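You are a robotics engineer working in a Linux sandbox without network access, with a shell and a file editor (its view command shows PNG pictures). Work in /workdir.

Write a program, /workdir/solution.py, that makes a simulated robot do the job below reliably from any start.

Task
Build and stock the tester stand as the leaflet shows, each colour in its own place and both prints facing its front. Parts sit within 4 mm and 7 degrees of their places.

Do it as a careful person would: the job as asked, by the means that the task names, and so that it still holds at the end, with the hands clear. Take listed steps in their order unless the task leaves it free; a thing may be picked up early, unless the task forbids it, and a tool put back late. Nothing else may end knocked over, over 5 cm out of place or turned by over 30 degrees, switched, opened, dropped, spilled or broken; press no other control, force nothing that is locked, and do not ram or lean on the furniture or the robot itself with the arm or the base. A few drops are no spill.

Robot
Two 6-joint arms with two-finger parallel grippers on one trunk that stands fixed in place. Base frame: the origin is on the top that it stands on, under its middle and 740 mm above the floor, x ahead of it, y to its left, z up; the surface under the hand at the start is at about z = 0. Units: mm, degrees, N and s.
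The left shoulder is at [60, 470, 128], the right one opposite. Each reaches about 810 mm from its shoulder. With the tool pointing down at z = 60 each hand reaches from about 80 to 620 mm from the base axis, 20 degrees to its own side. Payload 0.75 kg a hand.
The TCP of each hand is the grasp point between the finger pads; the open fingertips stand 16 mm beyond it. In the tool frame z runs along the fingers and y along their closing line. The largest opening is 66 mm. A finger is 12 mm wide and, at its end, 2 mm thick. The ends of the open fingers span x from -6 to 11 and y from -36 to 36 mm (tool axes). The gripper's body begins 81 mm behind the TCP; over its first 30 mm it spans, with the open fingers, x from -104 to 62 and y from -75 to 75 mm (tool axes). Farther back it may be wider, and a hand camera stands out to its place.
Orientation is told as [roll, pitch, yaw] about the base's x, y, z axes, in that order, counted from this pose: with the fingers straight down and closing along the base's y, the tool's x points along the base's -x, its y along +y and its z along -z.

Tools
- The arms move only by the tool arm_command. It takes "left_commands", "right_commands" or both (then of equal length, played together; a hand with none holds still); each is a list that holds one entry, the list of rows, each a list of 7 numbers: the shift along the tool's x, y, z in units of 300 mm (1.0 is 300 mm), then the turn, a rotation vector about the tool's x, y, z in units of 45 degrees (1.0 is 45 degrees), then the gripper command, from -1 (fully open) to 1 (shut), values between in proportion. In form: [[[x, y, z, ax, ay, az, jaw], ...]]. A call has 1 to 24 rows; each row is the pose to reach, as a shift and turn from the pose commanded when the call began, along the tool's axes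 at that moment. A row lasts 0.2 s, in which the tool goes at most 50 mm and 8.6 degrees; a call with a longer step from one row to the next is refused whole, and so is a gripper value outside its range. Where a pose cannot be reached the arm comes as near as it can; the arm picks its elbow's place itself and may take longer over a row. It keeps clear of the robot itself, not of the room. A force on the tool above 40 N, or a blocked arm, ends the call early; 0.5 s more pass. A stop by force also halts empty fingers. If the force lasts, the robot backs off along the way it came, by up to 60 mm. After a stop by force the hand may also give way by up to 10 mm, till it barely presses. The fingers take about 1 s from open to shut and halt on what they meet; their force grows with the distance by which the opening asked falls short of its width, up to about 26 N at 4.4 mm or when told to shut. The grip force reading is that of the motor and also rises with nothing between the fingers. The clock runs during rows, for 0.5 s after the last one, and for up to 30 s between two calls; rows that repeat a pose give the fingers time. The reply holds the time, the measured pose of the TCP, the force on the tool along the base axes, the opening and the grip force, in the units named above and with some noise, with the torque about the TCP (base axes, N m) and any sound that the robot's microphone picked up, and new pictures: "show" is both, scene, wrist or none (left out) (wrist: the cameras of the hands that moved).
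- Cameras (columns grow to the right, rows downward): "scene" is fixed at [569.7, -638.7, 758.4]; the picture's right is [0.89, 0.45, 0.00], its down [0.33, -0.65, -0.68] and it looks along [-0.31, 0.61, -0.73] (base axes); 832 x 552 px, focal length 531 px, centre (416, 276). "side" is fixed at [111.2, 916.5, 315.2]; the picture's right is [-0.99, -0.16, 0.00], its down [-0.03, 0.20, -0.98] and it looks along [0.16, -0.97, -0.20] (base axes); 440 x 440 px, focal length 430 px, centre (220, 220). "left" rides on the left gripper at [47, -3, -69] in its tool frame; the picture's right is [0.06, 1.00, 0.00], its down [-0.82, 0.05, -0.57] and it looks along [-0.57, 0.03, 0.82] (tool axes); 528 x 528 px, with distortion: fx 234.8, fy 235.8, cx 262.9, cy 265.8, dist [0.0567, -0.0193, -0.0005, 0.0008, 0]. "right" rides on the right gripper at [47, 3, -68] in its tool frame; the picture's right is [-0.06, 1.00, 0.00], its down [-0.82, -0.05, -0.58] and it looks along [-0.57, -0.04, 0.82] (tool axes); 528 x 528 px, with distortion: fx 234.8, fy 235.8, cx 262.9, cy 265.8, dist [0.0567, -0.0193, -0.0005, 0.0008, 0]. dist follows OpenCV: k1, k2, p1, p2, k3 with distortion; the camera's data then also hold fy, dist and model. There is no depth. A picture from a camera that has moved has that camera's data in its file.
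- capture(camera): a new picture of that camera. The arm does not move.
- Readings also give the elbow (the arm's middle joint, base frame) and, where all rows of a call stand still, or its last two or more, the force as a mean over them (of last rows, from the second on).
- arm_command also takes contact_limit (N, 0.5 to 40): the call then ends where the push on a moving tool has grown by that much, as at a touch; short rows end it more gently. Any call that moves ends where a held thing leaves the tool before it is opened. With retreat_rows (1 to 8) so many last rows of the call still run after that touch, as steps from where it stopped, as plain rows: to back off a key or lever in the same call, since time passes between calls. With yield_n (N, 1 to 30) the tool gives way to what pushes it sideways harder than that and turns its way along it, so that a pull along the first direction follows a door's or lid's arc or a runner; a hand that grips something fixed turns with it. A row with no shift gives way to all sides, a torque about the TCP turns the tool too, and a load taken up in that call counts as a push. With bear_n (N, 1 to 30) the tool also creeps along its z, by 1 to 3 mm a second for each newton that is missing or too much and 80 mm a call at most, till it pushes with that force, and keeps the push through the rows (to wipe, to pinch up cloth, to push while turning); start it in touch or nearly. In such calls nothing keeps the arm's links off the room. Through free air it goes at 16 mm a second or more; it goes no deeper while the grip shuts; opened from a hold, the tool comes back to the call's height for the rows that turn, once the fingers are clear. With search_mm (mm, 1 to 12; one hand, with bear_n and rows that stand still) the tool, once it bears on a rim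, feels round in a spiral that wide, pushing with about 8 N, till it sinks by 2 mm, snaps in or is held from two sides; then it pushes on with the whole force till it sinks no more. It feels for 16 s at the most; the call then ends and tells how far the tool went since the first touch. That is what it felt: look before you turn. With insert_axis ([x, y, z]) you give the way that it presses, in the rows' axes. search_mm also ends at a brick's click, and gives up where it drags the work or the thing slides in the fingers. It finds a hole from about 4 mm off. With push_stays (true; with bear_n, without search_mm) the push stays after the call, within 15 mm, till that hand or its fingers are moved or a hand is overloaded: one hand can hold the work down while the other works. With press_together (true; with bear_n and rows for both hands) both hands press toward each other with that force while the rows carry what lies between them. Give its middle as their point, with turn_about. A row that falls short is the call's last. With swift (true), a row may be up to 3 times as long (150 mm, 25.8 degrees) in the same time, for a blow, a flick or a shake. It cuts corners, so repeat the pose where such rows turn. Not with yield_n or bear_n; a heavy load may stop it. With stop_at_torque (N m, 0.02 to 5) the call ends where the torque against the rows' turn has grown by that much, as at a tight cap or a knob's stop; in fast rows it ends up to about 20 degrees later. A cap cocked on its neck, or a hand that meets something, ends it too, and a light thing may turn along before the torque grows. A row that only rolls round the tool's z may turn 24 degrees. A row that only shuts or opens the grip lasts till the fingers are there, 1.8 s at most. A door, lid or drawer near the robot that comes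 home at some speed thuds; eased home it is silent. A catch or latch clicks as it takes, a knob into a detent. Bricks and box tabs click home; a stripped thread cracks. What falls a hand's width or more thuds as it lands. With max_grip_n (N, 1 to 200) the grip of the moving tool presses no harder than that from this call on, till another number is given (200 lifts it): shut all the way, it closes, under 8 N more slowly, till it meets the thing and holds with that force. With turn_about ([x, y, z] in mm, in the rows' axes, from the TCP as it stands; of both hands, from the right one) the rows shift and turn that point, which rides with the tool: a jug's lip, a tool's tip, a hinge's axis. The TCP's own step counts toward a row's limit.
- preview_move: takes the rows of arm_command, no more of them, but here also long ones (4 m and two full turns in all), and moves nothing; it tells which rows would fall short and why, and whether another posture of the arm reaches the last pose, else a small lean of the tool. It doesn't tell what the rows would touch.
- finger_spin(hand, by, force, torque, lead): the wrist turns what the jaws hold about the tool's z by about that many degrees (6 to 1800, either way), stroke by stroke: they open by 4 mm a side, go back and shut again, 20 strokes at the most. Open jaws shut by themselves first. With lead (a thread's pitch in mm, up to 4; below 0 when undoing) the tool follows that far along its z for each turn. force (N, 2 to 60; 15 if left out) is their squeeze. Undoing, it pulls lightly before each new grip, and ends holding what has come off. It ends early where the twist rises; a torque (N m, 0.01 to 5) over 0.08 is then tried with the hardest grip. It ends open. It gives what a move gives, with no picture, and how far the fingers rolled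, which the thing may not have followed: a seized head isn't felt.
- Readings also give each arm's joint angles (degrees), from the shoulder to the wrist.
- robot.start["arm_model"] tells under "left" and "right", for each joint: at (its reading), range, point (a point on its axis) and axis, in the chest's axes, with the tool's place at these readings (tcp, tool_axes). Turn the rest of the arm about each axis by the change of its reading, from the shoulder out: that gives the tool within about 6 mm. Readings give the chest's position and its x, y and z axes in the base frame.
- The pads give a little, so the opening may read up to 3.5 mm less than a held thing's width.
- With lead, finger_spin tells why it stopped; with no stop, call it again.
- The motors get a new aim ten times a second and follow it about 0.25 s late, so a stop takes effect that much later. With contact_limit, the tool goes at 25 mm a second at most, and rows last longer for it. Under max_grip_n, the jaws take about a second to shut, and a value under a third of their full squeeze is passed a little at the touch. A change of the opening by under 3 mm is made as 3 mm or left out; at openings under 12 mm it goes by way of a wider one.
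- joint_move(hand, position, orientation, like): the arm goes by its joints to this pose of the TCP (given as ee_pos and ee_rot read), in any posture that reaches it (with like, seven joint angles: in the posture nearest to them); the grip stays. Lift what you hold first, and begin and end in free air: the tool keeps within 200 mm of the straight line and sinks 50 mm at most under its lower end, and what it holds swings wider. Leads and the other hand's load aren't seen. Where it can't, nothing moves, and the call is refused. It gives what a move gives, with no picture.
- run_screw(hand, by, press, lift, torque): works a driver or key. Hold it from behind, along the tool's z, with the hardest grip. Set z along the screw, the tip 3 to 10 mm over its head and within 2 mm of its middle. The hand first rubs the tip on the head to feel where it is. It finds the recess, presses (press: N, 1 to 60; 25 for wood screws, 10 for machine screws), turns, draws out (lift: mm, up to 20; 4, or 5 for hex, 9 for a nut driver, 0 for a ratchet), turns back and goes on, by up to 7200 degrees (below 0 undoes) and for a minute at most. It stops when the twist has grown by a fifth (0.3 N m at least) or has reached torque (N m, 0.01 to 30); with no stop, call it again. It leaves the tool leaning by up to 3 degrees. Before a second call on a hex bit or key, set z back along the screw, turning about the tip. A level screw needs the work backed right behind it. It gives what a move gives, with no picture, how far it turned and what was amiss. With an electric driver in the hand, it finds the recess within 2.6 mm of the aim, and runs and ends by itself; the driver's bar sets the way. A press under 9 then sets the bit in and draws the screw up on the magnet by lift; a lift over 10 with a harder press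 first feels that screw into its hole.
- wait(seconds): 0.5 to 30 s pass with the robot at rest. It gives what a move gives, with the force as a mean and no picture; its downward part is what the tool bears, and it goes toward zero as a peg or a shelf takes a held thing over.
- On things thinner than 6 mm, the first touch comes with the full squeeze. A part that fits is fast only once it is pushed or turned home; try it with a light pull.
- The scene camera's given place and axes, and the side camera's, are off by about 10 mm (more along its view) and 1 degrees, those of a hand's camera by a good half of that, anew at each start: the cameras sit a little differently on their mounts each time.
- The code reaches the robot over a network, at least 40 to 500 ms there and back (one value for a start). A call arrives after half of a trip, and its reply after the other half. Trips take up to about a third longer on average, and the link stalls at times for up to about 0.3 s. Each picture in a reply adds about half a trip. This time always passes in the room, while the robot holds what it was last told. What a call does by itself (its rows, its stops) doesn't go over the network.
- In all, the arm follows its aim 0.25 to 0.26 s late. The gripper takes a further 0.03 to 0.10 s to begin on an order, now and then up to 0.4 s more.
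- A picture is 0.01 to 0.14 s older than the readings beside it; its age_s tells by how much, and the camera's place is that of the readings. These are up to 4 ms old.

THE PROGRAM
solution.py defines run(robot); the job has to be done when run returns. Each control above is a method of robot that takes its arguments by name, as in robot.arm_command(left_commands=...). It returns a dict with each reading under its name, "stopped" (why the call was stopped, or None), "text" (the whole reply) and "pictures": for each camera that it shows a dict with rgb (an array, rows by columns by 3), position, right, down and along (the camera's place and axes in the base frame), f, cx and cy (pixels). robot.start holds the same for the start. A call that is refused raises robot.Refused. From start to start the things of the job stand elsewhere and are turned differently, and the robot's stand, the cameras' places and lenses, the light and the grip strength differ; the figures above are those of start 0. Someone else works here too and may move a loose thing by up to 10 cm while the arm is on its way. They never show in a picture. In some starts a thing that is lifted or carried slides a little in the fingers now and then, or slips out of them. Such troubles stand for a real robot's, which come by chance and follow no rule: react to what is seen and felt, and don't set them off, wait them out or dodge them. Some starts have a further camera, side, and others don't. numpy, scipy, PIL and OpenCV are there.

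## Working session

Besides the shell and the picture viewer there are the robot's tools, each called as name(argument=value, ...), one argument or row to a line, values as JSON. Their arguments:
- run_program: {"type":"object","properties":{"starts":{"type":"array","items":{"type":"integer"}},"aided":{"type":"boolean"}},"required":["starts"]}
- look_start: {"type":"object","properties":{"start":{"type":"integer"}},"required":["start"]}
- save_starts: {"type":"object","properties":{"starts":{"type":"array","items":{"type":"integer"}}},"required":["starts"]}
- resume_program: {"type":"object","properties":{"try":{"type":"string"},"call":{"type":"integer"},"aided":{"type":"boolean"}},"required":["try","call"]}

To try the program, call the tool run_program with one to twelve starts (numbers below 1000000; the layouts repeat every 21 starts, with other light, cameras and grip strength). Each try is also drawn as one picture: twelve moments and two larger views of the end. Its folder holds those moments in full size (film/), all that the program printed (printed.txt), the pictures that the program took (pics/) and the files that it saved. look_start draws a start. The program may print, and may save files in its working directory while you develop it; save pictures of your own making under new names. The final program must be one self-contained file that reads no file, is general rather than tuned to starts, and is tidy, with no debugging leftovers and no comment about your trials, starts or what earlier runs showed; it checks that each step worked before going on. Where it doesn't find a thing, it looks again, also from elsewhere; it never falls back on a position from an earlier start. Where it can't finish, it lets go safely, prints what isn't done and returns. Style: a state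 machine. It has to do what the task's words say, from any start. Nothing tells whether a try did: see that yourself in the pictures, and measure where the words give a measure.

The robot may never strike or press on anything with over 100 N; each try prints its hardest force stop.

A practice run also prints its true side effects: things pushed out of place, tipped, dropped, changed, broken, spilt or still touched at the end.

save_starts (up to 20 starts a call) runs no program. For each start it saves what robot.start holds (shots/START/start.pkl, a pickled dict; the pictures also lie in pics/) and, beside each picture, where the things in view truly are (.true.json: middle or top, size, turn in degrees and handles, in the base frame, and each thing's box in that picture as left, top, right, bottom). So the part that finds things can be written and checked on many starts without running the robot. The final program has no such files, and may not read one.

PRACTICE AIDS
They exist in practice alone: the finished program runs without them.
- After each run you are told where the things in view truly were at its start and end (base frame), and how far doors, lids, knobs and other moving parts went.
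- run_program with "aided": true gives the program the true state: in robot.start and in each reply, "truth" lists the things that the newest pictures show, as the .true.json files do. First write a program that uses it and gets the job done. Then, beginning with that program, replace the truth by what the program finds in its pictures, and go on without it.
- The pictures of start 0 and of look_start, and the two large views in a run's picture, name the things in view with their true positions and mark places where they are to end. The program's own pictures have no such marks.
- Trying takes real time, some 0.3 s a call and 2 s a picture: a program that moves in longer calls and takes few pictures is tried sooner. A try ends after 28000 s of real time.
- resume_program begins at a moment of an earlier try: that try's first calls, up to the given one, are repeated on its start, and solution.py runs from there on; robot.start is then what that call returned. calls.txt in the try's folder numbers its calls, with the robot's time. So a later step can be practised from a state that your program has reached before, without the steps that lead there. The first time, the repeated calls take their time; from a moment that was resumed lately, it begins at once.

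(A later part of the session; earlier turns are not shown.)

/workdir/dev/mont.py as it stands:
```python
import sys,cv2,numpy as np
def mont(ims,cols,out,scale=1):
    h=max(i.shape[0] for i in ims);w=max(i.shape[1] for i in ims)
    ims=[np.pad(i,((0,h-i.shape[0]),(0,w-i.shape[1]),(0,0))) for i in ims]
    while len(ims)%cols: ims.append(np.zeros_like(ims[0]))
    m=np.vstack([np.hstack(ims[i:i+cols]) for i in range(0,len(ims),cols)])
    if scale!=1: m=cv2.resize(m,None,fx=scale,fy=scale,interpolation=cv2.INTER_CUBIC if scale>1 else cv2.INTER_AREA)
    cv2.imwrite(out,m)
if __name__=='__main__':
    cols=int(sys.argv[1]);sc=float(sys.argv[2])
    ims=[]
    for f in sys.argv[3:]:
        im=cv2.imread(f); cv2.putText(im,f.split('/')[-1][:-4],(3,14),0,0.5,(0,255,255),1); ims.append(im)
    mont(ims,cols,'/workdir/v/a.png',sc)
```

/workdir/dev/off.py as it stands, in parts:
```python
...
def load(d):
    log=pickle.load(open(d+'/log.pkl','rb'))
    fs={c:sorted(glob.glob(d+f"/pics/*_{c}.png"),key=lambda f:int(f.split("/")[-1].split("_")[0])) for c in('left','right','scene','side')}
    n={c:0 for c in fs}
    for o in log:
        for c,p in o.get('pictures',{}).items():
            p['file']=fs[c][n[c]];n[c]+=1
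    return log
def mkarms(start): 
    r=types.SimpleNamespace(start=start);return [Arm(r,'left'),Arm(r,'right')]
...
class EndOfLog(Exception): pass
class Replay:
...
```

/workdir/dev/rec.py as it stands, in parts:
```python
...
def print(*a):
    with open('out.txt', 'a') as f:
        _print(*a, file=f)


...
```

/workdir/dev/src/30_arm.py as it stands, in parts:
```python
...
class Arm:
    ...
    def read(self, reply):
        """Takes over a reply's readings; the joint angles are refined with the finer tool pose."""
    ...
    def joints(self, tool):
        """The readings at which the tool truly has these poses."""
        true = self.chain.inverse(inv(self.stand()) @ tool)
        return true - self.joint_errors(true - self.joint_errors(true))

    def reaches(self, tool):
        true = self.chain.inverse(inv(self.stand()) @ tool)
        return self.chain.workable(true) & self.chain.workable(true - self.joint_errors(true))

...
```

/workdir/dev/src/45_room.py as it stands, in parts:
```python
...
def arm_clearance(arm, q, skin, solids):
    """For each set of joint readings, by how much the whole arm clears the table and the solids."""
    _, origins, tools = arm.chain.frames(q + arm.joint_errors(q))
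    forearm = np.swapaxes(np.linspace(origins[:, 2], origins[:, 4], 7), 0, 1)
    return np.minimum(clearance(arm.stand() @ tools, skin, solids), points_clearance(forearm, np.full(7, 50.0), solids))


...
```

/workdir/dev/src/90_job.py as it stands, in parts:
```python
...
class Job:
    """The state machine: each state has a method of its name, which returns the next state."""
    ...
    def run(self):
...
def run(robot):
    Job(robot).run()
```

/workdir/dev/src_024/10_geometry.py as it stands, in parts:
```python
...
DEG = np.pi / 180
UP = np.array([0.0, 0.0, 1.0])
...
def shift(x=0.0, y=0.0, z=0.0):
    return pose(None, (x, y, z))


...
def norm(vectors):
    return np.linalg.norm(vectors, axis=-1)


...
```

```bash
cd /workdir && cat dev/off.py && cat dev/t_replay.py && cat dev/spy.py && cat dev/build.sh && tail -25 runs/027_start119/calls.txt | cut -c1-200
```

```text
import sys,pickle,glob,json,time,types
sys.path.insert(0,'/workdir/dev')
exec(''.join(open(f).read() for f in sorted(glob.glob('/workdir/dev/src/*.py'))))
from mont import mont
np.set_printoptions(suppress=True,linewidth=220,precision=2)
def load(d):
    log=pickle.load(open(d+'/log.pkl','rb'))
    fs={c:sorted(glob.glob(d+f"/pics/*_{c}.png"),key=lambda f:int(f.split("/")[-1].split("_")[0])) for c in('left','right','scene','side')}
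    n={c:0 for c in fs}
    for o in log:
        for c,p in o.get('pictures',{}).items():
            p['file']=fs[c][n[c]];n[c]+=1
    return log
def mkarms(start): 
    r=types.SimpleNamespace(start=start);return [Arm(r,'left'),Arm(r,'right')]
def mkview(o,arm):
    p=dict(o['pictures'][arm.name])
    if 'rgb' not in p: p['rgb']=cv2.imread(p['file'])[:,:,::-1]
    arm.read(o);v=View(p,arm);v.file=p.get('file','');v.rgb=p['rgb'];return v
def draw(v,items=(),scale=1,gain=1.0,mask=False):
    im=cv2.convertScaleAbs(np.ascontiguousarray(v.rgb[:,:,::-1]),alpha=gain)
    if mask: im[cv2.morphologyEx(v.usable,cv2.MORPH_GRADIENT,np.ones((2,2),'u1'))>0]=(255,255,0)
    im=cv2.resize(im,None,fx=scale,fy=scale,interpolation=cv2.INTER_CUBIC)
    for model,place,*rest in items:
        cam=rest[0] if rest else v.camera
        e=model(apply(inv(place),cam[:3,3]))
        for u in v.project(apply(inv(cam)@place,e[:,:3])):
            u=((u+.5)*scale-.5).round().astype(int)
            if 0<=u[0]<im.shape[1] and 0<=u[1]<im.shape[0]: im[u[1]:u[1]+1+(scale>1),u[0]:u[0]+1+(scale>1)]=(0,255,0)
    cv2.putText(im,getattr(v,'file','')[-13:-4],(3,14),0,0.5,(0,255,255),1)
    return im
def tw(T): return untwist(T)/np.repeat([1,DEG],3)
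def mounted(start):
    arms=mkarms(start)
    for a in arms: a.rough_mount=find_mount(mkview(start,a))
    return arms
def truth(o,name): return [t for t in o['truth'] if t['name']==name]
class EndOfLog(Exception): pass
class Replay:
    Refused=RuntimeError
    def __init__(s,d,quiet=False): s.log=load(d);s.i=0;s.start=s._get(0);s.quiet=quiet
    def _get(s,i):
        o=dict(s.log[i]);o['pictures']={c:dict(p,rgb=cv2.imread(p['file'])[:,:,::-1]) for c,p in o['pictures'].items()};return o
    def __getattr__(s,name):
        def call(**kw):
            s.i+=1
            if s.i>=len(s.log): raise EndOfLog()
            if s.log[s.i]['call']!=name or s.log[s.i]['args'].get('show')!=kw.get('show'): raise EndOfLog('diverged at %d'%s.i)
            return s._get(s.i)
        return call
def calibrated(d):
    log=load(d);notes=pickle.load(open(d+'/notes.pkl','rb'));arms=mkarms(log[0]);n=[n for n in notes if n['kind']=='cal'][-1]
    for a,c,m in zip(arms,n['cals'],n['mounts']): a.calibration=np.r_[c,np.zeros(21-len(c))];a.rough_mount=m
    return log,arms,n['plinth'],notes
def tagged(log,arms,*tags): return [mkview(o,a) for o in log if o['tag'] in tags for a in arms if a.name in o['pictures']]
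def rectify(v,plane,xr,yr,s=5,cam=None,tick=10,gamma=1):
    cam=v.camera if cam is None else cam
    x,y=np.meshgrid(np.arange(xr[0],xr[1],1/s),np.arange(yr[1],yr[0],-1/s))
    u=v.project(apply(inv(cam)@plane,np.stack([x,y,0*x],-1))).astype('f4')
    im=cv2.remap(np.ascontiguousarray(v.rgb[:,:,::-1]),u,None,cv2.INTER_CUBIC);im=(255*(im/255.)**gamma).astype('u1')
    for a in range(-300,300,tick):
        if xr[0]<a<xr[1]:
            c=int(round((a-xr[0])*s));im[::6,c]=(0,255,0);cv2.putText(im,str(a),(c+1,10),0,.35,(0,255,255))
        if yr[0]<a<yr[1]:
            r=int(round((yr[1]-a)*s));im[r,::6]=(0,255,0);cv2.putText(im,str(a),(1,r-1),0,.35,(0,255,255))
    return im
XZ=turn(x=90);YZ=turn(z=90)@turn(x=90)

def kind_of(name):
    return PANEL if 'panel' in name else DECK if 'deck' in name else LIPSTICK if 'lipstick' in name else POT if 'pot' in name else HEADER if 'header' in name else STRIP
def part_of(name,place=None): return Part(name,kind_of(name),place,name.split()[0])
def noted(d,*kinds):
    log,arms,pl,notes=calibrated(d);T=[n['T'] for n in notes if n['kind']=='T']
    for n in notes:
        if n['kind'] in kinds:
            a=arms[n['arm']=='right'];n['T']=T and T[0];n['run']=d
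            yield n,(lambda a=a,n=n:mkview(log[n['at']],a)),a
def tplace(t): return planar(t['centre'][0],t['centre'][1],t['yaw'],t['foot_top_z'][0])
exec(open('/workdir/dev/truthy.py').read())
def surveyed(d,tags=('survey','leaflet','cal')):
    log,arms,pl,notes=calibrated(d)
    things=[t for o in log if o['tag'] in ('survey','leaflet','cal','start',None) for t in o.get('truth',[])]
    T=pl@inv(tplace([t for t in things if t['name']=='tester plinth'][0]))
    c=types.SimpleNamespace(plinth=pl);from_truth(c,things,T)
    c.T=T;c.leaflet=[t for t in things if t['name']=='leaflet'][:1];c.arms=arms
    return tagged(log,arms,*tags),c
def cell_of(d,index=0):
    log,arms,pl,notes=calibrated(d);c=Cell(types.SimpleNamespace(start=log[0]));c.arms=arms;c.plinth=pl
    m=[n for n in notes if n['kind']=='map'][index];c.parts=kit(list(LIPSTICK_TINTS),list(POT_TINTS))
    for p in c.parts: p.place=m['places'][p.name]
    first=[n for n in notes if n['kind']=='map'][0]['places']
    del c.fixtures['unseen parts']
    v=[mkview(o,a) for o in log if o['tag']=='read_leaflet' for a in arms if a.name in o['pictures']][-1]
    c.fixtures['leaflet']=[s.at(levelled(find_leaflet(v).place)) for s in LEAFLET_SOLIDS]
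    c.fixtures['rest']=[s.at(first['lipstick deck']) for s in REST_SOLIDS]
    c.fixtures['rack']=[RACK_BLOCK.at(first['first side panel']@inv(RACK_PLACES['first side panel']))]
    for a in arms: a.read(log[m['at']])
    return c,log,notes
def aims_of(log,a):
    """commanded joint aims after each call"""
    T=None;out={}
    for i,o in enumerate(log):
        k=o['args']
        if o['call']=='joint_move' and k['hand']==a.name:
            T=pose(Rotation.from_euler('xyz',k['orientation'],degrees=True).as_matrix()@TOOL_DOWN,k['position'])
        elif a.name+'_commands' in k:
            T=T@twist(np.array(k[a.name+'_commands'][0][-1][:6])*np.repeat([300,45*DEG],3))
            if o['stopped']: a.read(o);T=a.chain.forward(a.q)
        else: continue
        out[i]=a.chain.inverse(T)
    return out
exec(open('/workdir/dev/off.py').read())
def DBG(*a): pass
r=Replay(sys.argv[1]);j=Job(r)
try: j.run()
except EndOfLog as e: print('end',e,r.i,len(r.log),r.log[min(r.i,len(r.log)-1)]['tag'])
c=j.cell
for p in c.parts[-2:]:
    t=plan_transfer(c,p);print(p.name,t.cost,t.arm.name,apply(t.grip,PINCH),apply(t.grip,CAMERA))


# ---- dev only: logging by wrapping
def tw(T): return untwist(T)/np.repeat([1,DEG],3)
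def _wrap_state(name):
    f=getattr(Job,name)
    def g(self):
        TAG['tag']=name+(' '+self.part.name if self.part else '');TAG['job']=self;n=len(LOG);t0=time.process_time()
        try: r=f(self)
        finally:
            if time.process_time()-t0>8: print('  cpu',name,round(time.process_time()-t0))
        c=self.cell
        if name=='calibrate': note('cal',cals=[a.calibration for a in c.arms],mounts=[a.rough_mount for a in c.arms],plinth=c.plinth)
        if name in('survey','search'): note('map',places={p.name:p.place for p in c.parts},plinth=c.plinth);print(name,'call',len(LOG),[(p.name[:3],*p.place[:2,3].round().astype(int).tolist()) for p in (c.parts if name=='survey' else []) if p.place is not None])
        if name=='choose' and self.transfer:
            t=self.transfer;print('==',self.part.name,t.arm.name,'cost',round(t.cost,1),'tilt',round(np.arctan2(-t.grip[2,0],-t.grip[2,2])/DEG),apply(t.grip,PINCH).round(),'seat' if t.socket is not None and norm(t.socket[:3,3]-self.part.seat[:3,3])<5 else 'RELAY','call',len(LOG))
        if name=='grasp': print(' grasp gap',self.transfer.arm.gap,tw(inv(self.transfer.grip@shift(*PINCH))@self.transfer.arm.grip@shift(*PINCH))[[0,2,4]])
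        if name=='align' and r is State.INSERT:
            a=self.transfer.arm;print(' hover',len(LOG)-n,'calls',tw(inv(self.mouth)@a.held_place()),'mouth',tw(inv(self.goal)@self.mouth)[:2])
        return r
    setattr(Job,name,g)
for _s in State:
    if _s is not State.END: _wrap_state(_s.name.lower())
_sp=Job.sight_part
def sp(self,*a):
    b=self.part.place;TAG['m']=None
    try: return _sp(self,*a)
    finally:
        m=TAG['m']
        if m is not None:
            note('pre',name=self.part.name,guess=b,fit=m.place,grip=self.transfer.grip,arm=self.transfer.arm.name,clarity=m.clarity)
            print(' pre',tw(inv(b)@m.place)[[0,1,2,5]],'%.2f'%m.clarity,m.count)
Job.sight_part=sp
_me=match_edges
def match_edges(*a,**k):
    m=_me(*a,**k);TAG['m']=m;return m
_fh=find_in_hand
def find_in_hand(view,arm,touched):
    m=_fh(view,arm,touched);print(' hand',tw(arm.grip@m.place),'%.2f'%m.clarity,m.count,'gap',arm.gap)
    note('over',name=arm.held.name,grip=arm.grip,fit=m.place,arm=arm.name,clarity=m.clarity);return m
_tp=Cell.track_plinth
def tp(self,view):
    b=self.plinth;r=_tp(self,view);m=TAG['m'];print(' plinth',tw(inv(b)@m.place),'%.2f'%m.clarity,m.count)
    note('plinth',view=view.at,guess=b,fit=m.place,arm=view.arm.name,clarity=m.clarity,count=m.count);return r
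Cell.track_plinth=tp
_fs=find_seated
def find_seated(view,part,place,occ):
    m=_fs(view,part,place,occ);print(' seated',tw(inv(place)@m.place),'%.2f'%m.clarity,m.count)
    note('seated',view=view.at,name=part.name,guess=place,fit=m.place,arm=view.arm.name,clarity=m.clarity,count=m.count);return m
_sink=sink
def sink(arm,goal,mouth):
    out=[];pl=arm.play
    def play(*a,**k):
        try: pl(*a,**k)
        finally: e=tw(inv(goal)@arm.held_place());out.append('%.1f(%.1f,%.1f)'%(e[2],e[0],e[1]))
    arm.play=play
    try: return _sink(arm,goal,mouth)
    finally: del arm.play;print(' sink',*out);note('sink',name=arm.held.name,arm=arm.name,goal=goal,mouth=mouth,grip=arm.grip,n=len(out))
_mg=measured_grip
def measured_grip(view,arm):
    g=_mg(view,arm);print(' measured',tw(arm.grip@inv(g)),'gap',arm.gap)
    note('measured',name=arm.held.name,grip=arm.grip,fit=inv(g),arm=arm.name);return g
_fl=find_lost
def find_lost(views,part,*a):
    p=_fl(views,part,*a)
    print(' lost',len(views),None if p is None else (part.solids(p)[0].place[:3,3].round(1),p[2,:3]),[(t['centre'],t['tilt']) for o in LOG[-1:] for t in o.get('truth',[]) if t['name'] in part.name])
    return p
def DBG(part,f,cl,m,ov): print('    ?',part.solids(f)[0].place[:3,3].round(),f[2,:3],'cl %.2f merit %.2f'%(cl,m),ov)
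_vi=View.__init__
def vi(self,*a): _vi(self,*a);self.at=len(LOG)-1
View.__init__=vi
#!/bin/bash
# build.sh [extra files]: dev build with recorder;  build.sh final: the real thing
cd /workdir
if [ "$1" = final ]; then cat dev/src/*.py > solution.py; else cat dev/src/*.py "$@" dev/rec.py > solution.py; fi
python3 -m py_compile solution.py && wc -l solution.py
435 1090.8 s arm_command
436 1095.5 s arm_command
437 1097.1 s arm_command
438 1101.9 s arm_command
439 1103.5 s arm_command
440 1108.0 s arm_command
441 1109.7 s arm_command
442 1114.2 s arm_command
443 1115.8 s arm_command
444 1121.2 s arm_command
445 1123.3 s arm_command
446 1124.5 s arm_command
447 1125.7 s arm_command
448 1126.9 s arm_command
449 1128.1 s arm_command
450 1129.3 s arm_command
451 1130.5 s arm_command
452 1131.7 s arm_command
453 1132.9 s arm_command
454 1134.1 s arm_command
455 1135.3 s arm_command
456 1136.9 s arm_command
457 1139.0 s arm_command
458 1141.8 s arm_command
459 1145.8 s arm_command
```

View /workdir/runs/027_start119/film.png

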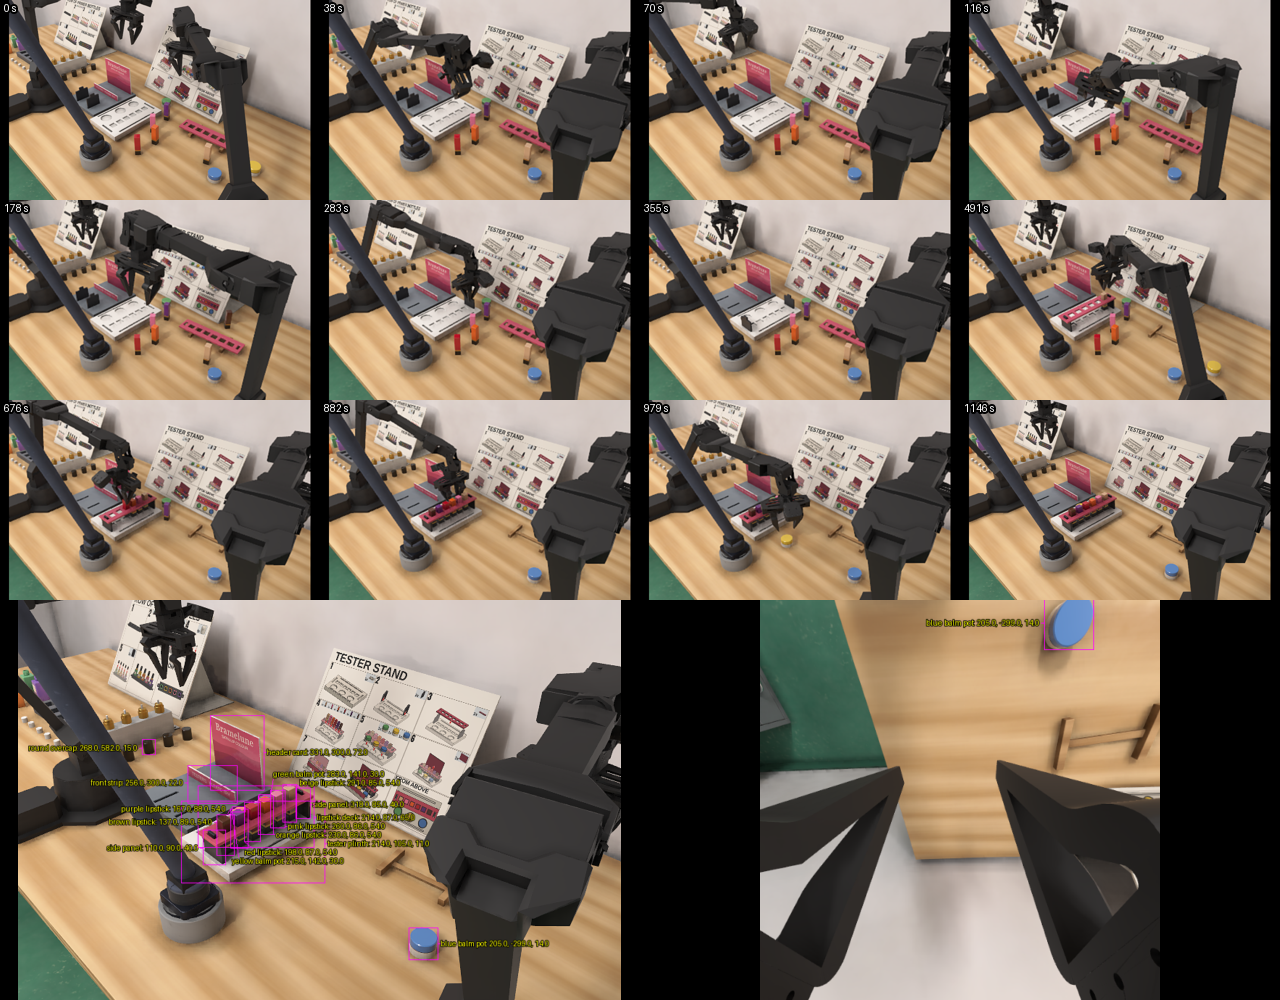

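```bash
cd /workdir && cat dev/src/20_chain.py && cat > dev/t_119.py <<'E'
exec(open('/workdir/dev/off.py').read())
r=Replay('/workdir/runs/027_start119');j=Job(r)
_pp=plan_path
def plan_path(arm,goal,skin,solids,wanted):
    p=_pp(arm,goal,skin,solids,wanted)
    if p is None and wanted==3:
        pickle.dump(dict(q=arm.q,goal=goal,skin=skin,solids=solids,name=arm.name,cal=arm.calibration,mount=arm.rough_mount,start=r.log[0],plinth=j.cell.plinth,grip=arm.grip,tgoal=j.goal),open('/tmp/p119.pkl','wb'))
        print('q',arm.q/DEG,'goal',goal/DEG,arm_clearance(arm,np.array([arm.q,goal]),skin,solids));raise EndOfLog('x')
    return p
try: j.run()
except EndOfLog as e: print('end',e,r.i,len(r.log))
E
time python dev/t_119.py
```

```text
# ---------------------------------------------------------------- kinematics

class Chain:
    """An arm with a waist, two pitching joints and a spherical wrist. Angles are in radians."""

    JOINTS = [0, 1, 3, 4, 5, 6]
    WRIST_TO_TOOL = np.array([[0.0, 0, 1], [0, 1, 0], [-1, 0, 0]])

    def __init__(self, model, chest):
        points = np.array(model["point"])[self.JOINTS] + chest
        side = np.sign(model["axis"][0][2])
        self.signs = np.array([side, 1, 1, side, 1, side])
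        self.limits = np.sort(np.array(model["range"])[self.JOINTS] * self.signs[:, None] * DEG)
        at = self.angles(model["at"])
        self.shoulder = points[1]
        self.upper = (axis_turns(2, at[0]) @ axis_turns(1, at[1])).T @ (points[2] - points[1]) * [1, 0, 1]
        self.forearm = norm(points[4] - points[2])
        self.hand = norm(np.array(model["tcp"]) + chest - points[4])
        self.reach = norm(self.upper) + self.forearm

    def angles(self, reading):
        return np.array(reading)[self.JOINTS] * self.signs * DEG

    def frames(self, q):
        """The joints' axes, a point on each, and the tool's pose."""
        q = np.asarray(q)
        waist = axis_turns(2, q[..., 0])
        forearm = waist @ axis_turns(1, q[..., 1] + q[..., 2] - np.pi / 2)
        rolled = forearm @ axis_turns(0, q[..., 3])
        hand = rolled @ axis_turns(1, q[..., 4])
        elbow = self.shoulder + waist @ axis_turns(1, q[..., 1]) @ self.upper
        wrist = elbow + forearm[..., 0] * self.forearm
        tool = np.tile(np.eye(4), q.shape[:-1] + (1, 1))
        tool[..., :3, :3] = hand @ axis_turns(0, q[..., 5]) @ self.WRIST_TO_TOOL
        tool[..., :3, 3] = wrist + hand[..., 0] * self.hand
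        axes = np.stack([waist[..., 2], waist[..., 1], waist[..., 1], forearm[..., 0], rolled[..., 1], hand[..., 0]], -2)
        shoulder = np.broadcast_to(self.shoulder, elbow.shape)
        return axes, np.stack([shoulder, shoulder, elbow, wrist, wrist, wrist], -2), tool

    def forward(self, q):
        return self.frames(q)[2]

    def jacobian(self, q, point):
        """How a point that rides with the tool moves, and how the tool turns, with each joint."""
        axes, origins, _ = self.frames(q)
        return np.vstack([np.cross(axes, point - origins).T, axes.T])

    def load(self, q):
        """The torque of the arm's own weight at each joint, in relative units."""
        axes, origins, tool = self.frames(q)
        elbow, wrist = origins[..., 2, :], origins[..., 4, :]
        masses = ((0.3, (self.shoulder + elbow) / 2, 2), (0.3, (elbow + wrist) / 2, 3),
                  (0.4, (wrist + tool[..., :3, 3]) / 2, 5))
        return sum(mass * (np.arange(6) < joints) * (axes * np.cross(centre[..., None, :] - origins, -UP)).sum(-1)
                   for mass, centre, joints in masses) / 300

    def inverse(self, tool):
        """The elbow-up joint angles for tool poses; the arm is stretched toward a pose out of reach."""
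        way = tool[..., :3, 3] - tool[..., :3, 2] * self.hand - self.shoulder
        upper, lean = norm(self.upper), np.arctan2(self.upper[0], self.upper[2])
        distance = np.clip(norm(way), 20, self.reach - 1e-6)
        waist = np.arctan2(way[..., 1], way[..., 0])
        inner = np.arccos(np.clip((upper ** 2 + distance ** 2 - self.forearm ** 2) / (2 * upper * distance), -1, 1))
        shoulder = np.arctan2(norm(way[..., :2]), way[..., 2]) - inner - lean
        elbow = np.arccos((distance ** 2 - upper ** 2 - self.forearm ** 2) / (2 * upper * self.forearm)) + lean
        forearm = axis_turns(2, waist) @ axis_turns(1, shoulder + elbow - np.pi / 2)
        rest = np.swapaxes(forearm, -1, -2) @ tool[..., :3, :3] @ self.WRIST_TO_TOOL.T
        return np.stack([waist, shoulder, elbow, np.arctan2(rest[..., 1, 0], -rest[..., 2, 0]),
                         np.arccos(np.clip(rest[..., 0, 0], -1, 1)), np.arctan2(rest[..., 0, 1], rest[..., 0, 2])], -1)

    def workable(self, q):
        """Whether the angles keep clear of the joints' ends and of the singular postures."""
        margin = np.array([6, 2.5, 6, 6, 6, 6]) * DEG
        low = np.maximum(self.limits[:, 0] + margin, np.array([-150, -90, 23, -110, 14, -180]) * DEG)
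        high = np.minimum(self.limits[:, 1] - margin, np.array([150, 90, 165, 110, 180, 180]) * DEG)
        return ((q > low) & (q < high)).all(-1)

q [ 52.3  -14.04 140.88   0.72  58.93 144.92] goal [80.21 57.12 25.94  8.26 84.36 -6.66] [25.    6.91]
end x 423 460
real	1m59.467s
user	2m11.405s
sys	0m1.467s
```

```bash
cd /workdir && cat > dev/t_119b.py <<'E'
exec(open('/workdir/dev/off.py').read())
d=pickle.load(open('/tmp/p119.pkl','rb'))
arm=mkarms(d['start'])[1];arm.calibration=d['cal'];arm.rough_mount=d['mount'];arm.q=d['q'];goal=d['goal'];skin=d['skin'];solids=d['solids']
print(arm.tool()[:3,3],arm.tool(goal)[:3,3],arm.reaches(arm.tool(goal)),arm.chain.limits/DEG)
tool=arm.tool(goal)
inward = (arm.chain.shoulder - tool[:3, 3]) * [1, 1, 0];inward /= norm(inward)
steps = np.array(list(itertools.product((0, 30, 70, 130, 200), (0, 30, 90, 170), (0, -50, 50))))[1:]
tools = np.array([shift(*step @ [UP, inward, np.cross(UP, inward)]) @ tool for step in steps])
q=arm.joints(tools)
for s,qq,ok in zip(steps,q,arm.reaches(tools)):
    if s[2]==0: print(s,ok,(qq/DEG).round(),arm_clearance(arm,np.linspace(goal,qq,12),skin,solids).round())
for s in solids:
    c=arm_clearance(arm,goal[None],skin,[s])[0]
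    if c<25: print(s.place[:3,3],s.half,c)
E
python dev/t_119b.py
```

```text
[ 193.57 -315.32   54.17] [139.21 145.8   72.94] True [[-175.  175.]
 [-104.   70.]
 [   2.  178.]
 [-175.  175.]
 [-105.  126.]
 [-175.  175.]]
[ 0 30  0] True [80. 44. 50.  8. 73. -7.] [ 7.  5.  3.  1. -1. -1. -1. -1. -1. -4. -4. -4.]
[ 0 90  0] True [80. 30. 76.  8. 62. -7.] [  7.   3.  -2.  -3.  -4.  -4. -10.  -9.  -9. -10.  -6.  -3.]
[  0 170   0] True [80. 16. 99.  9. 53. -8.] [  7.   0.  -4.  -3. -10.  -9.  -9.  -2.  -3.  -5.  -7.  -9.]
[30  0  0] False [80. 61. 12.  8. 94. -6.] [7. 7. 7. 7. 7. 7. 6. 6. 5. 5. 6. 7.]
[30 30  0] True [80. 44. 45.  8. 78. -7.] [ 7.  5.  3.  0.  2. -1. -3. -4. -1.  1. -1. -4.]
[30 90  0] True [80. 29. 72.  8. 66. -7.] [  7.   2.  -2.   2.  -2.  -5. -10.  -9.  -6.  -7.  -6.   1.]
[ 30 170   0] True [80. 13. 96.  8. 58. -7.] [  7.  -0.   1.  -5. -10.  -8.  -6.  -1.  -3.  -5.  -8.  -9.]
[70  0  0] False [80. 58. 12.  8. 98. -6.] [ 7.  6.  6.  4.  3.  7. 12. 18. 16. 16. 18. 21.]
[70 30  0] True [80. 45. 35.  8. 87. -7.] [ 7.  4.  3. -0.  2.  9. 11.  8.  8. 11. 17. 23.]
[70 90  0] True [80. 27. 67.  8. 73. -7.] [ 7.  2. -2. -0.  2. -6. -3.  3.  9. 14.  7.  1.]
[ 70 170   0] True [80. 11. 91.  8. 65. -7.] [ 7.  1. -2. -3. -7.  1.  8.  2. -4. -6. -8. -9.]
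[130   0   0] False [ 80.  53.  12.   8. 103.  -6.] [ 7.  5.  3.  8. 16. 15. 20. 25. 25. 25. 25. 25.]
[130  30   0] False [ 80.  52.  12.   8. 104.  -6.] [ 7.  5.  2. 11. 15. 17. 24. 25. 25. 25. 25. 25.]
[130  90   0] True [80. 28. 54.  8. 85. -7.] [ 7.  2.  3.  8.  6. 18. 25. 25. 20. 13.  7.  1.]
[130 170   0] True [80. 10. 82.  8. 76. -7.] [ 7. -2.  7.  2. 16. 21. 10.  1. -4. -6. -8. -9.]
[200   0   0] False [ 80.  47.  12.   8. 108.  -6.] [ 7.  3.  7. 14. 18. 25. 25. 25. 25. 25. 24. 18.]
[200  30   0] False [ 80.  46.  12.   8. 109.  -6.] [ 7.  3. 10. 14. 22. 25. 25. 25. 25. 25. 19. 13.]
[200  90   0] True [ 80.  37.  25.   8. 106.  -6.] [ 7.  2. 15. 14. 25. 25. 25. 25. 21. 14.  7.  1.]
[200 170   0] True [80. 11. 67.  8. 90. -7.] [ 7. -1.  6. 20. 25. 20.  9.  0. -4. -6. -8. -9.]
[205.79 103.96  11.  ] [116.  77.  11.] 21.99991711485204
[101.24  90.02  34.  ] [ 3. 28. 28.] 18.47017913530311
[205.12  86.6   65.  ] [116.  28.   3.] 6.910324647185767
[190.03  86.43  54.  ] [ 9.5  9.5 37. ] 19.72449219613225
[159.07  87.25  54.  ] [ 9.5  9.5 37. ] 19.84926661625846
[128.82  88.66  54.  ] [ 9.5  9.5 37. ] 20.70006382607996
```

```bash
cd /workdir && ls runs | wc -l; for d in runs/0{1[5-9],2[0-9]}_*; do n=$(grep -c -E "is not where it was|left the fingers|not closed on" $d/out.txt 2>/dev/null); if [ "$n" != 0 ] && [ -n "$n" ]; then echo "$d: $(grep -E "is not where it was|left the fingers|not closed on" $d/out.txt | head -3 | tr '\n' '|' | cut -c1-200)"; fi; done; python - <<'E'
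import glob,pickle
for d in sorted(glob.glob('/workdir/runs/0[12]*')):
    try: log=pickle.load(open(d+'/log.pkl','rb'))
    except Exception: continue
    t=sorted({o['tag'] for o in log if o['tag'] and o['tag'].startswith('find_stand')})
    if t: print(d,t)
E
sed -n 1,164p dev/src/10_geometry.py | grep -n -A8 "def levelled"
```

```text
98
runs/018_start6: approach: the yellow balm pot is not where it was|
runs/020_start29: approach: the yellow balm pot is not where it was|approach: the yellow balm pot is not where it was|approach: the yellow balm pot is not where it was|
runs/021_start43: approach: the second side panel is not where it was|
runs/021_start45: approach: the first side panel is not where it was|approach: the first side panel is not where it was|approach: the first side panel is not where it was|
runs/022_start44: approach: the second side panel is not where it was|approach: the second side panel is not where it was|
runs/022_start45: approach: the first side panel is not where it was|
runs/023_start43: approach: the second side panel is not where it was|approach: the second side panel is not where it was|approach: the second side panel is not where it was|
runs/023_start45: grasp: the fingers have not closed on the first side panel|
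runs/024_start110: approach: the header card is not where it was|
runs/026_start105: approach: the header card is not where it was|
runs/026_start106: approach: the yellow balm pot is not where it was|
runs/026_start110: approach: the blue balm pot is not where it was|
/workdir/runs/024_start111 ['find_stand front strip']
55:def levelled(place, z=0.0):
56-    return planar(place[0, 3], place[1, 3], yaw_of(place), z)
57-
58-
59-def inv(poses):
60-    return np.linalg.inv(poses)
61-
62-
63-def apply(place, points):
```

```bash
cd /workdir && cat dev/src/50_parts.py
```

```text
# ---------------------------------------------------------------- the kit
# Plinth frame: origin under its middle, x along the lipstick row, -y toward its front.
# Every part has its origin in the middle of its underside and the plinth's axes when it is in its place.

PLINTH_TOP = 22.0
ROW_Y, HEADER_Y, STRIP_Y, POT_Y, PANEL_X = 18.0, 64.0, -68.0, -38.0, 104.0
LIPSTICK_X, POT_X = np.arange(6) * 31 - 77.5, np.array([-68.0, 0, 68])
SLOT_FLOOR, STRIP_FLOOR, DECK_LEVEL, LIPSTICK_FLOOR, POT_FLOOR = 6.0, 12.0, 62.0, 17.0, 16.0
PLINTH_BLOCK = block(232, 154, 0, PLINTH_TOP)

PLINTH_RIM = rim_edges(0, 0, 232, 154, PLINTH_TOP, WHITE, is_hole=False)
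PLINTH_SLOTS = np.vstack([rim_edges(0, y, 171, 4.6, PLINTH_TOP - 1.3, WHITE) for y in (HEADER_Y, STRIP_Y)]
                         + [rim_edges(x, ROW_Y, 6.6, 56.8, PLINTH_TOP - 1.3, WHITE) for x in (-PANEL_X, PANEL_X)])
PLINTH_POCKETS = np.vstack([rim_edges(x, ROW_Y, 21.8, 21.8, PLINTH_TOP - 1.3, WHITE, 0.3) for x in LIPSTICK_X]
                           + [circle_edges(x, POT_Y, 20.8, PLINTH_TOP - 1.3, WHITE, 0.3) for x in POT_X])
DECK_HOLES = np.vstack([rim_edges(x, 0, 20.2, 20.2, 4.7, RED, 0.6) for x in LIPSTICK_X]
                       + [rim_edges(x, 0, 7.2, 21.2, 4.7, RED, 0.6) for x in (-PANEL_X, PANEL_X)])

# Rack frame: origin under its middle, x from the side panels toward the header card.
RACK_BLOCK = block(220, 195, 0, 16)
RACK_PLACES = {"first side panel": planar(-70.5, -40, -90, 4), "second side panel": planar(-70.5, 40, -90, 4),
               "front strip": planar(19.5, 0, -90, 4), "header card": planar(94.5, 0, -90, 4)}
REST_HEIGHT = 14.0
REST_SOLIDS = [block(136, 12, -14, 0), block(12, 80, -14, 0, -62), block(12, 80, -14, 0, 62)]

# Leaflet frame: origin at the middle of its foot, x away from the reader.
LEAFLET_SOLIDS = [block(50, 424, 0, 326, 23).at(turn(y=35)), block(130, 424, 0, 100, 135)]
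LEAFLET_PAGE = shift(z=2.5) @ turn(y=35) @ turn(z=-90) @ turn(x=90)
PLAN_ON_LEAFLET = LEAFLET_PAGE @ shift(134.5, 42.8) @ np.diag([0.457, 0.433, 1, 1])


def level_outline(solid, eye, contrast):
    edges = box_edges(solid, eye, contrast)
    return edges[edges[:, 5] == 0]


def plinth_outline(eye):
    return level_outline(PLINTH_BLOCK, eye, (-0.5, 0, 0.8))


def plinth_edges(eye):
    rim = PLINTH_RIM.copy()
    rim[wall_slant(rim, eye) > 0, 12] = 0.3
    holes = np.vstack([PLINTH_SLOTS, PLINTH_POCKETS])
    slant = wall_slant(holes, eye)
    return np.vstack([rim, holes[(slant > -0.9) & (slant < np.where(holes[:, 12] < 1, 0.25, 0.7))]])


def rack_edges(eye):
    return level_outline(RACK_BLOCK, eye, BLUISH)


def leaflet_edges(eye):
    """The leaflet's foot, and the plinth, deck and pots in its view from above."""
    foot = placed_edges(line_edge((-210, 0, 0), (210, 0, 0), (0, 1, 0), WHITE), LEAFLET_PAGE)
    plan = [rim_edges(0, 0, 232, 154, 0, DARK, is_hole=False), rim_edges(0, ROW_Y, 232, 56, 0, RED, is_hole=False),
            *(circle_edges(x, POT_Y, 22, 0, DARK, is_hole=False) for x in POT_X)]
    plan = placed_edges(np.vstack(plan), PLAN_ON_LEAFLET)
    plan[:, 3:6] /= norm(plan[:, 3:6])[:, None]
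    return np.vstack([foot, plan])


def pinch(point, azimuth, tilt):
    """The tool's pose on a part that it pinches at this point."""
    return shift(*point) @ attitudes([azimuth], [tilt])[0] @ shift(*-PINCH)


def skimming(grip, level):
    """The grip, raised or lowered till the fingertips just clear this level."""
    tips = apply(grip, [(x, 0, FINGER_SECTIONS[-1, 0]) for x in FINGER_SECTIONS[-1, 1:3]])
    return shift(z=level + 1 - tips[:, 2].min()) @ grip


def tilt_cost(tilt):
    """Small tilts are best, and those that turn the camera toward the part's side."""
    return (abs(tilt + 5) / 20) ** 2 * (2 if tilt > 0 else 1)


class Hold:
    """One way to pinch a part: the tool's poses on it, each with a cost, and the width between the pads.

    The margin is the room beside each pad when the fingers come, the slack when they leave.
    A shallow hold takes a flat part from what it lies on, with the fingertips down on that.
    """

    def __init__(self, width, margin, slack, choices, is_shallow=False):
        self.width, self.is_shallow = width, is_shallow
        self.taking, self.leaving = width + 2 * margin, width + 2 * slack
        self.grips, self.costs = (np.array(column) for column in zip(*choices))

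    @functools.cache
    def turned(self, angle):
        """For each grip, the index of the grip that it becomes when the part is turned by this angle."""
        return abs((turn(z=angle) @ self.grips)[:, None] - self.grips).sum((2, 3)).argmin(1)


class Kind:
    """What all parts of one sort have in common."""

    solids, symmetries, holds = (), (0,), ()
    # How deep the part sinks into its place.
    depth = PLINTH_TOP - SLOT_FLOOR
    # How far above its place it may seem to stop, by the arm's readings, and still be let go.
    shortfall = 8.0
    # How near to the middle of its opening it is brought, along its x, y and z.
    tolerance = (0.6, 0.6, 2.0)
    # By how much it may have pivoted between the pads when it has met something.
    pivots = (0, -6, 6, -12, 12, -18, 18)

    @property
    def blinds(self):
        """The pieces that block a view."""
        return self.solids

    def skin(self):
        return np.vstack([solid.surface(14) for solid in self.solids])

    def edges(self, eye, colour):
        raise NotImplementedError

    def sway(self, eye):
        """How much the part's sideways offset counts in a picture of the hand from this eye."""
        return 0.5

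    def entering(self, grips):
        """How the part is tilted as it enters its place, for each of these grips."""
        return np.eye(4)

    def seatings(self):
        """The ways in which the part may have come to rest at its place: each a pose there, with its covariance."""
        poses = [shift(z=height) for height in (0, 5, 10)]
        if self.solids[0].half[:2].max() > 25:
            poses += [self.cocked(side, self.depth) for side in (-1, 1)]
        return [(offset, spread((0.8, 0.8, 3.0), (1.5, 1.5, 2))) for offset in poses]

    def cocked(self, side, rise):
        """The part turned about the end of its underside on this side, so that the other end is up by the rise."""
        half = self.solids[0].half[:2]
        end = side * np.eye(3)[half.argmax()]
        return shift(*end * half.max()) @ turn(*np.cross(UP, end) * rise / (2 * half.max()) / DEG) @ shift(*-end * half.max())


class Panel(Kind):
    solids, symmetries = (block(6, 56, 0, 56), block(6, 20, 56, 68)), (0, 180)
    holds = (Hold(6, 6, 4, [(pinch((0, 0, 40), azimuth, tilt), tilt_cost(tilt))
                            for azimuth in (90, -90) for tilt in range(-60, 41, 10)]),
             Hold(56, 5, 5, [(shift(z=28) @ turn(y=side) @ turn(z=spin) @ skimming(pinch((x, 0, 0), 0, tilt), -3),
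                              30 + abs(x) + tilt_cost(tilt) / 4)
                             for side in (90, -90) for spin in (0, 90, 180, 270) for x in ((-19, 19) if spin % 180 else (0,))
                             for tilt in ((-20, 0, 20) if x else (-40, -33, -25, -10, 10, 25, 33, 40))], is_shallow=True))

    def sway(self, eye):
        return 0.0

    def edges(self, eye, colour):
        body = box_edges(self.solids[0], eye, DARK, bevel=0.4, creases=0.8, step=2.5, is_glossy=True)
        tab = box_edges(self.solids[1], eye, DARK, bevel=1.0, creases=0.3, step=2.5, is_glossy=True)
        body = body[~self.solids[1].hides(eye, body[:, :3], 0.8)]
        tab = tab[(tab[:, 2] > 58) & ((tab[:, 2] > 66) | ~self.solids[0].hides(eye, 3 * tab[:, :3] - 2 * eye, 0.8))]
        tab[self.solids[0].hides(eye, 3 * tab[:, :3] - 2 * eye), 9:13] = (*ANY, 0.3)
        edges = np.vstack([body, tab])
        edges[abs(edges[:, 3]) > 0.9, 12] *= 2.5
        return edges


class Deck(Kind):
    solids, symmetries, depth = (block(232, 56, 0, 6),), (0, 180), 12.0
    blinds = (*(block(232, 18, 0, 6, 0, y) for y in (-19, 19)), *(block(28, 20, 0, 6, x) for x in (-102, 102)),
              *(block(10, 20, 0, 6, x) for x in LIPSTICK_X[1:] - 15.5))
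    holds = (Hold(56, 5, 5, [(pinch((x, 0, -5), azimuth, tilt), abs(x) / 8 + tilt_cost(tilt))
                             for azimuth in (0, 180) for x in (0, -18, 18, -36, 36) for tilt in range(-40, 31, 10)]),
             Hold(10.8, 4, 3, [(skimming(pinch((x, 0, 3), azimuth, tilt), 0), 20 + abs(x) / 4 + abs(tilt) / 3)
                               for azimuth in (90, -90) for x in (0, -31, 31) for tilt in range(-30, 31, 10)], is_shallow=True))

    def edges(self, eye, colour):
        holes = DECK_HOLES.copy()
        slant = wall_slant(holes, eye)
        holes[slant > 0, 2] = 1.3
        return np.vstack([box_edges(self.solids[0], eye, RED, bevel=0.6), holes[abs(slant) < 0.9]])


class Lipstick(Kind):
    solids, symmetries = (block(19, 19, 0, 74),), (0, 90, 180, 270)
    depth = DECK_LEVEL + 6 - LIPSTICK_FLOOR
    holds = (Hold(19, 5, 2, [(pinch((0, 0, z), azimuth, tilt), cost + tilt_cost(tilt))
                             for azimuth in symmetries for z, cost in ((59, 0), (63, 3))
                             for tilt in (-80, -70, -60, -50, -40, -30, -20, -10, 0, 15, 30, 45, 55)]),
             Hold(19, 5, 4, [(shift(z=z) @ turn(z=side) @ turn(y=90) @ pinch((0, 0, -1), azimuth, tilt), 20 + abs(z - 37) / 5 + tilt_cost(tilt))
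                             for side in symmetries for azimuth in (0, 180) for z in (37, 15, 59) for tilt in (-25, 0, 20)]))

    def edges(self, eye, colour):
        edges = box_edges(block(18.6, 18.6, 0, 73.8), eye, ANY, bevel=1.8, creases=1.0, step=2)
        edges[edges[:, 5] != 0, 12] *= 0.5
        edges[(edges[:, 2] < 17) & (edges[:, 12] > 0.4), 9:12] = DARK
        edges[(edges[:, 2] < 2) & (edges[:, 5] == 0), 12] = 0.4
        band = rim_edges(0, 0, 19, 19, 18, DARK, 1.5, step=2)
        band = band[(band[:, 6:9] * (eye - band[:, :3])).sum(1) > 0.1 * norm(eye)]
        band[:, 6:9] = -UP
        return np.vstack([edges, band])


class Pot(Kind):
    solids, symmetries = (block(40, 40, 0, 28, is_round=True),), range(0, 360, 15)
    depth, shortfall = PLINTH_TOP - POT_FLOOR, 3.0
    holds = (Hold(40, 5, 2.5, [(pinch((0, 0, 15), azimuth, tilt), tilt_cost(tilt))
                               for azimuth in symmetries for tilt in range(-50, 31, 10)]),)
    CONTRASTS = dict(green=(-0.8, 0.7, 0), yellow=(0.35, 0.4, -0.85), blue=(-0.7, 0, 0.7))

    def edges(self, eye, colour):
        top, lower = (circle_edges(0, 0, radius, z, self.CONTRASTS[colour], is_hole=False, count=60)
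                      for radius, z in ((19.7, 27.3), (19.9, 15.7)))
        return np.where(wall_slant(top, eye)[:, None] > 0, lower, top)


class Card(Kind):
    """A white board whose print is on its -y face. It goes in with the corner next to the grip first."""

    shortfall, tolerance, pivots = 4.5, (1.8, 0.6, 2.0), np.arange(-9, 10, 1.5)
    RISE = 11.5

    def __init__(self, height, bite, floor):
        self.height, self.depth, self.solids = height, PLINTH_TOP - floor, (block(170, 4, 0, height),)
        choices = [(pinch((x, 0, height - bite), azimuth, tilt), abs(x) / 25 + tilt_cost(tilt))
                   for azimuth in (0, 180) for x in (0, -34, 34, -50, 50, -60, 60) for tilt in range(-50, 41, 10)]
        if height > 100:
            # Where the foot of a tall card is shows only to a camera beyond one of its ends.
            choices = [(grip, cost + 6 * (abs(apply(grip, CAMERA)[0]) < 100)) for grip, cost in choices]
        self.holds = (Hold(4, 6, 4, choices),)

    def sway(self, eye):
        return float(abs(eye[0]) > 98)

    def entering(self, grips):
        return np.where(grips[..., :1, 3:] > 0, self.cocked(1, self.RISE), self.cocked(-1, self.RISE))

    def seatings(self):
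        astray = [shift(x=-side * overhang) @ self.cocked(side, self.depth) for side in (-1, 1) for overhang in (2, 7, 13)]
        astray += [shift(x, 0, self.depth) for x in (-5, 5)]
        return [(np.eye(4), spread((0.8, 0.5, 0.8), (1.5, 0.4, 0.3)))] + [(offset, spread((3, 0.5, 1), (1.5, 1, 0.3))) for offset in astray]

    def edges(self, eye, colour):
        edges = box_edges(self.solids[0], eye, BRIGHT, creases=1.0, step=7.0)
        is_kept, is_short, (x, y, z) = edges[:, 9:12].any(1), abs(edges[:, 4]) > 0.5, edges[:, :3].T
        if eye[1] > 25:
            # Its back may lie in shadow.
            return without_contrast(edges[is_kept])
        if eye[1] < -25:
            edges[:, 12] = 0.3
        else:
            # Seen edge-on, only its ends tell where the card is within its own plane.
            edges[is_short & is_kept & (z > 1), 9:12] = (-0.3, 0.2, 0.7)
            edges[(z > self.height - 1) & (is_short | (x * np.sign(eye[0]) < -60)), 12] = 8.0
            if abs(eye[0]) > 98:
                is_kept |= is_short
                edges[is_short, 12] = 8.0
                edges[x * np.sign(eye[0]) > 84, 9:12] = ANY
        on_print = (y < 0) & ~is_short & (eye[1] < -2)
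        inward = (self.solids[0].place[:3, 3] - edges[on_print, :3]) * [1, 0, 1] * (1 - abs(edges[on_print, 3:6]))
        edges[on_print, 6:9], edges[on_print, 9:12] = inward / norm(inward)[:, None], RED
        edges[on_print, 12] = np.maximum(edges[on_print, 12], 1)
        return edges[on_print | is_kept]


PANEL, DECK, LIPSTICK, POT, HEADER, STRIP = Panel(), Deck(), Lipstick(), Pot(), Card(135, 20, SLOT_FLOOR), Card(36, 14, STRIP_FLOOR)
RACK_KINDS = dict(zip(RACK_PLACES, (PANEL, PANEL, STRIP, HEADER)))


class Part:
    """One part of the kit. Its place is in the base frame, None while it is lost.

    Its seat is where it belongs and its socket where it sits now, if it does, both in the plinth's frame.
    Its home is its place in the rack, if it comes from there.
    """

    def __init__(self, name, kind, place=None, colour=None, seat=None):
        self.name, self.kind, self.place, self.colour, self.seat = name, kind, place, colour, seat
        self.socket = self.home = self.last_seen = None
        self.setbacks = 0

    @property
    def is_seated(self):
        return self.socket is not None and norm(self.socket[:3, 3] - self.seat[:3, 3]) < 6

    def solids(self, place=None):
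        place = self.place if place is None else place
        return [] if place is None else [solid.at(place) for solid in self.kind.solids]

    def edges(self, eye):
        return self.kind.edges(eye, self.colour)


def kit(lipstick_colours, pot_colours):
    """The parts in the order of the leaflet's steps."""
    return [Part("first side panel", PANEL, seat=shift(-PANEL_X, ROW_Y, SLOT_FLOOR)),
            Part("second side panel", PANEL, seat=shift(PANEL_X, ROW_Y, SLOT_FLOOR)),
            Part("lipstick deck", DECK, seat=shift(0, ROW_Y, DECK_LEVEL)),
            *(Part(colour + " lipstick", LIPSTICK, colour=colour, seat=shift(x, ROW_Y, LIPSTICK_FLOOR))
              for colour, x in zip(lipstick_colours, LIPSTICK_X)),
            *(Part(colour + " balm pot", POT, colour=colour, seat=shift(x, POT_Y, POT_FLOOR)) for colour, x in zip(pot_colours, POT_X)),
            Part("header card", HEADER, seat=shift(0, HEADER_Y, SLOT_FLOOR)),
            Part("front strip", STRIP, seat=shift(0, STRIP_Y, STRIP_FLOOR))]


def group_edges(eye, base_edges, members, shown):
    """The edges of a base and of the shown parts on it that the parts, given with their poses on it, leave in sight."""
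    groups = [(None, base_edges)] + [(part, placed_edges(part.edges(apply(inv(place), eye)), place))
                                     for part, place in members if part.kind in shown]
    return np.vstack([edges[in_sight(eye, edges[:, :3], [solid for part, place in members if part is not owner
                                                         for solid in part.solids(place)])] for owner, edges in groups])
```

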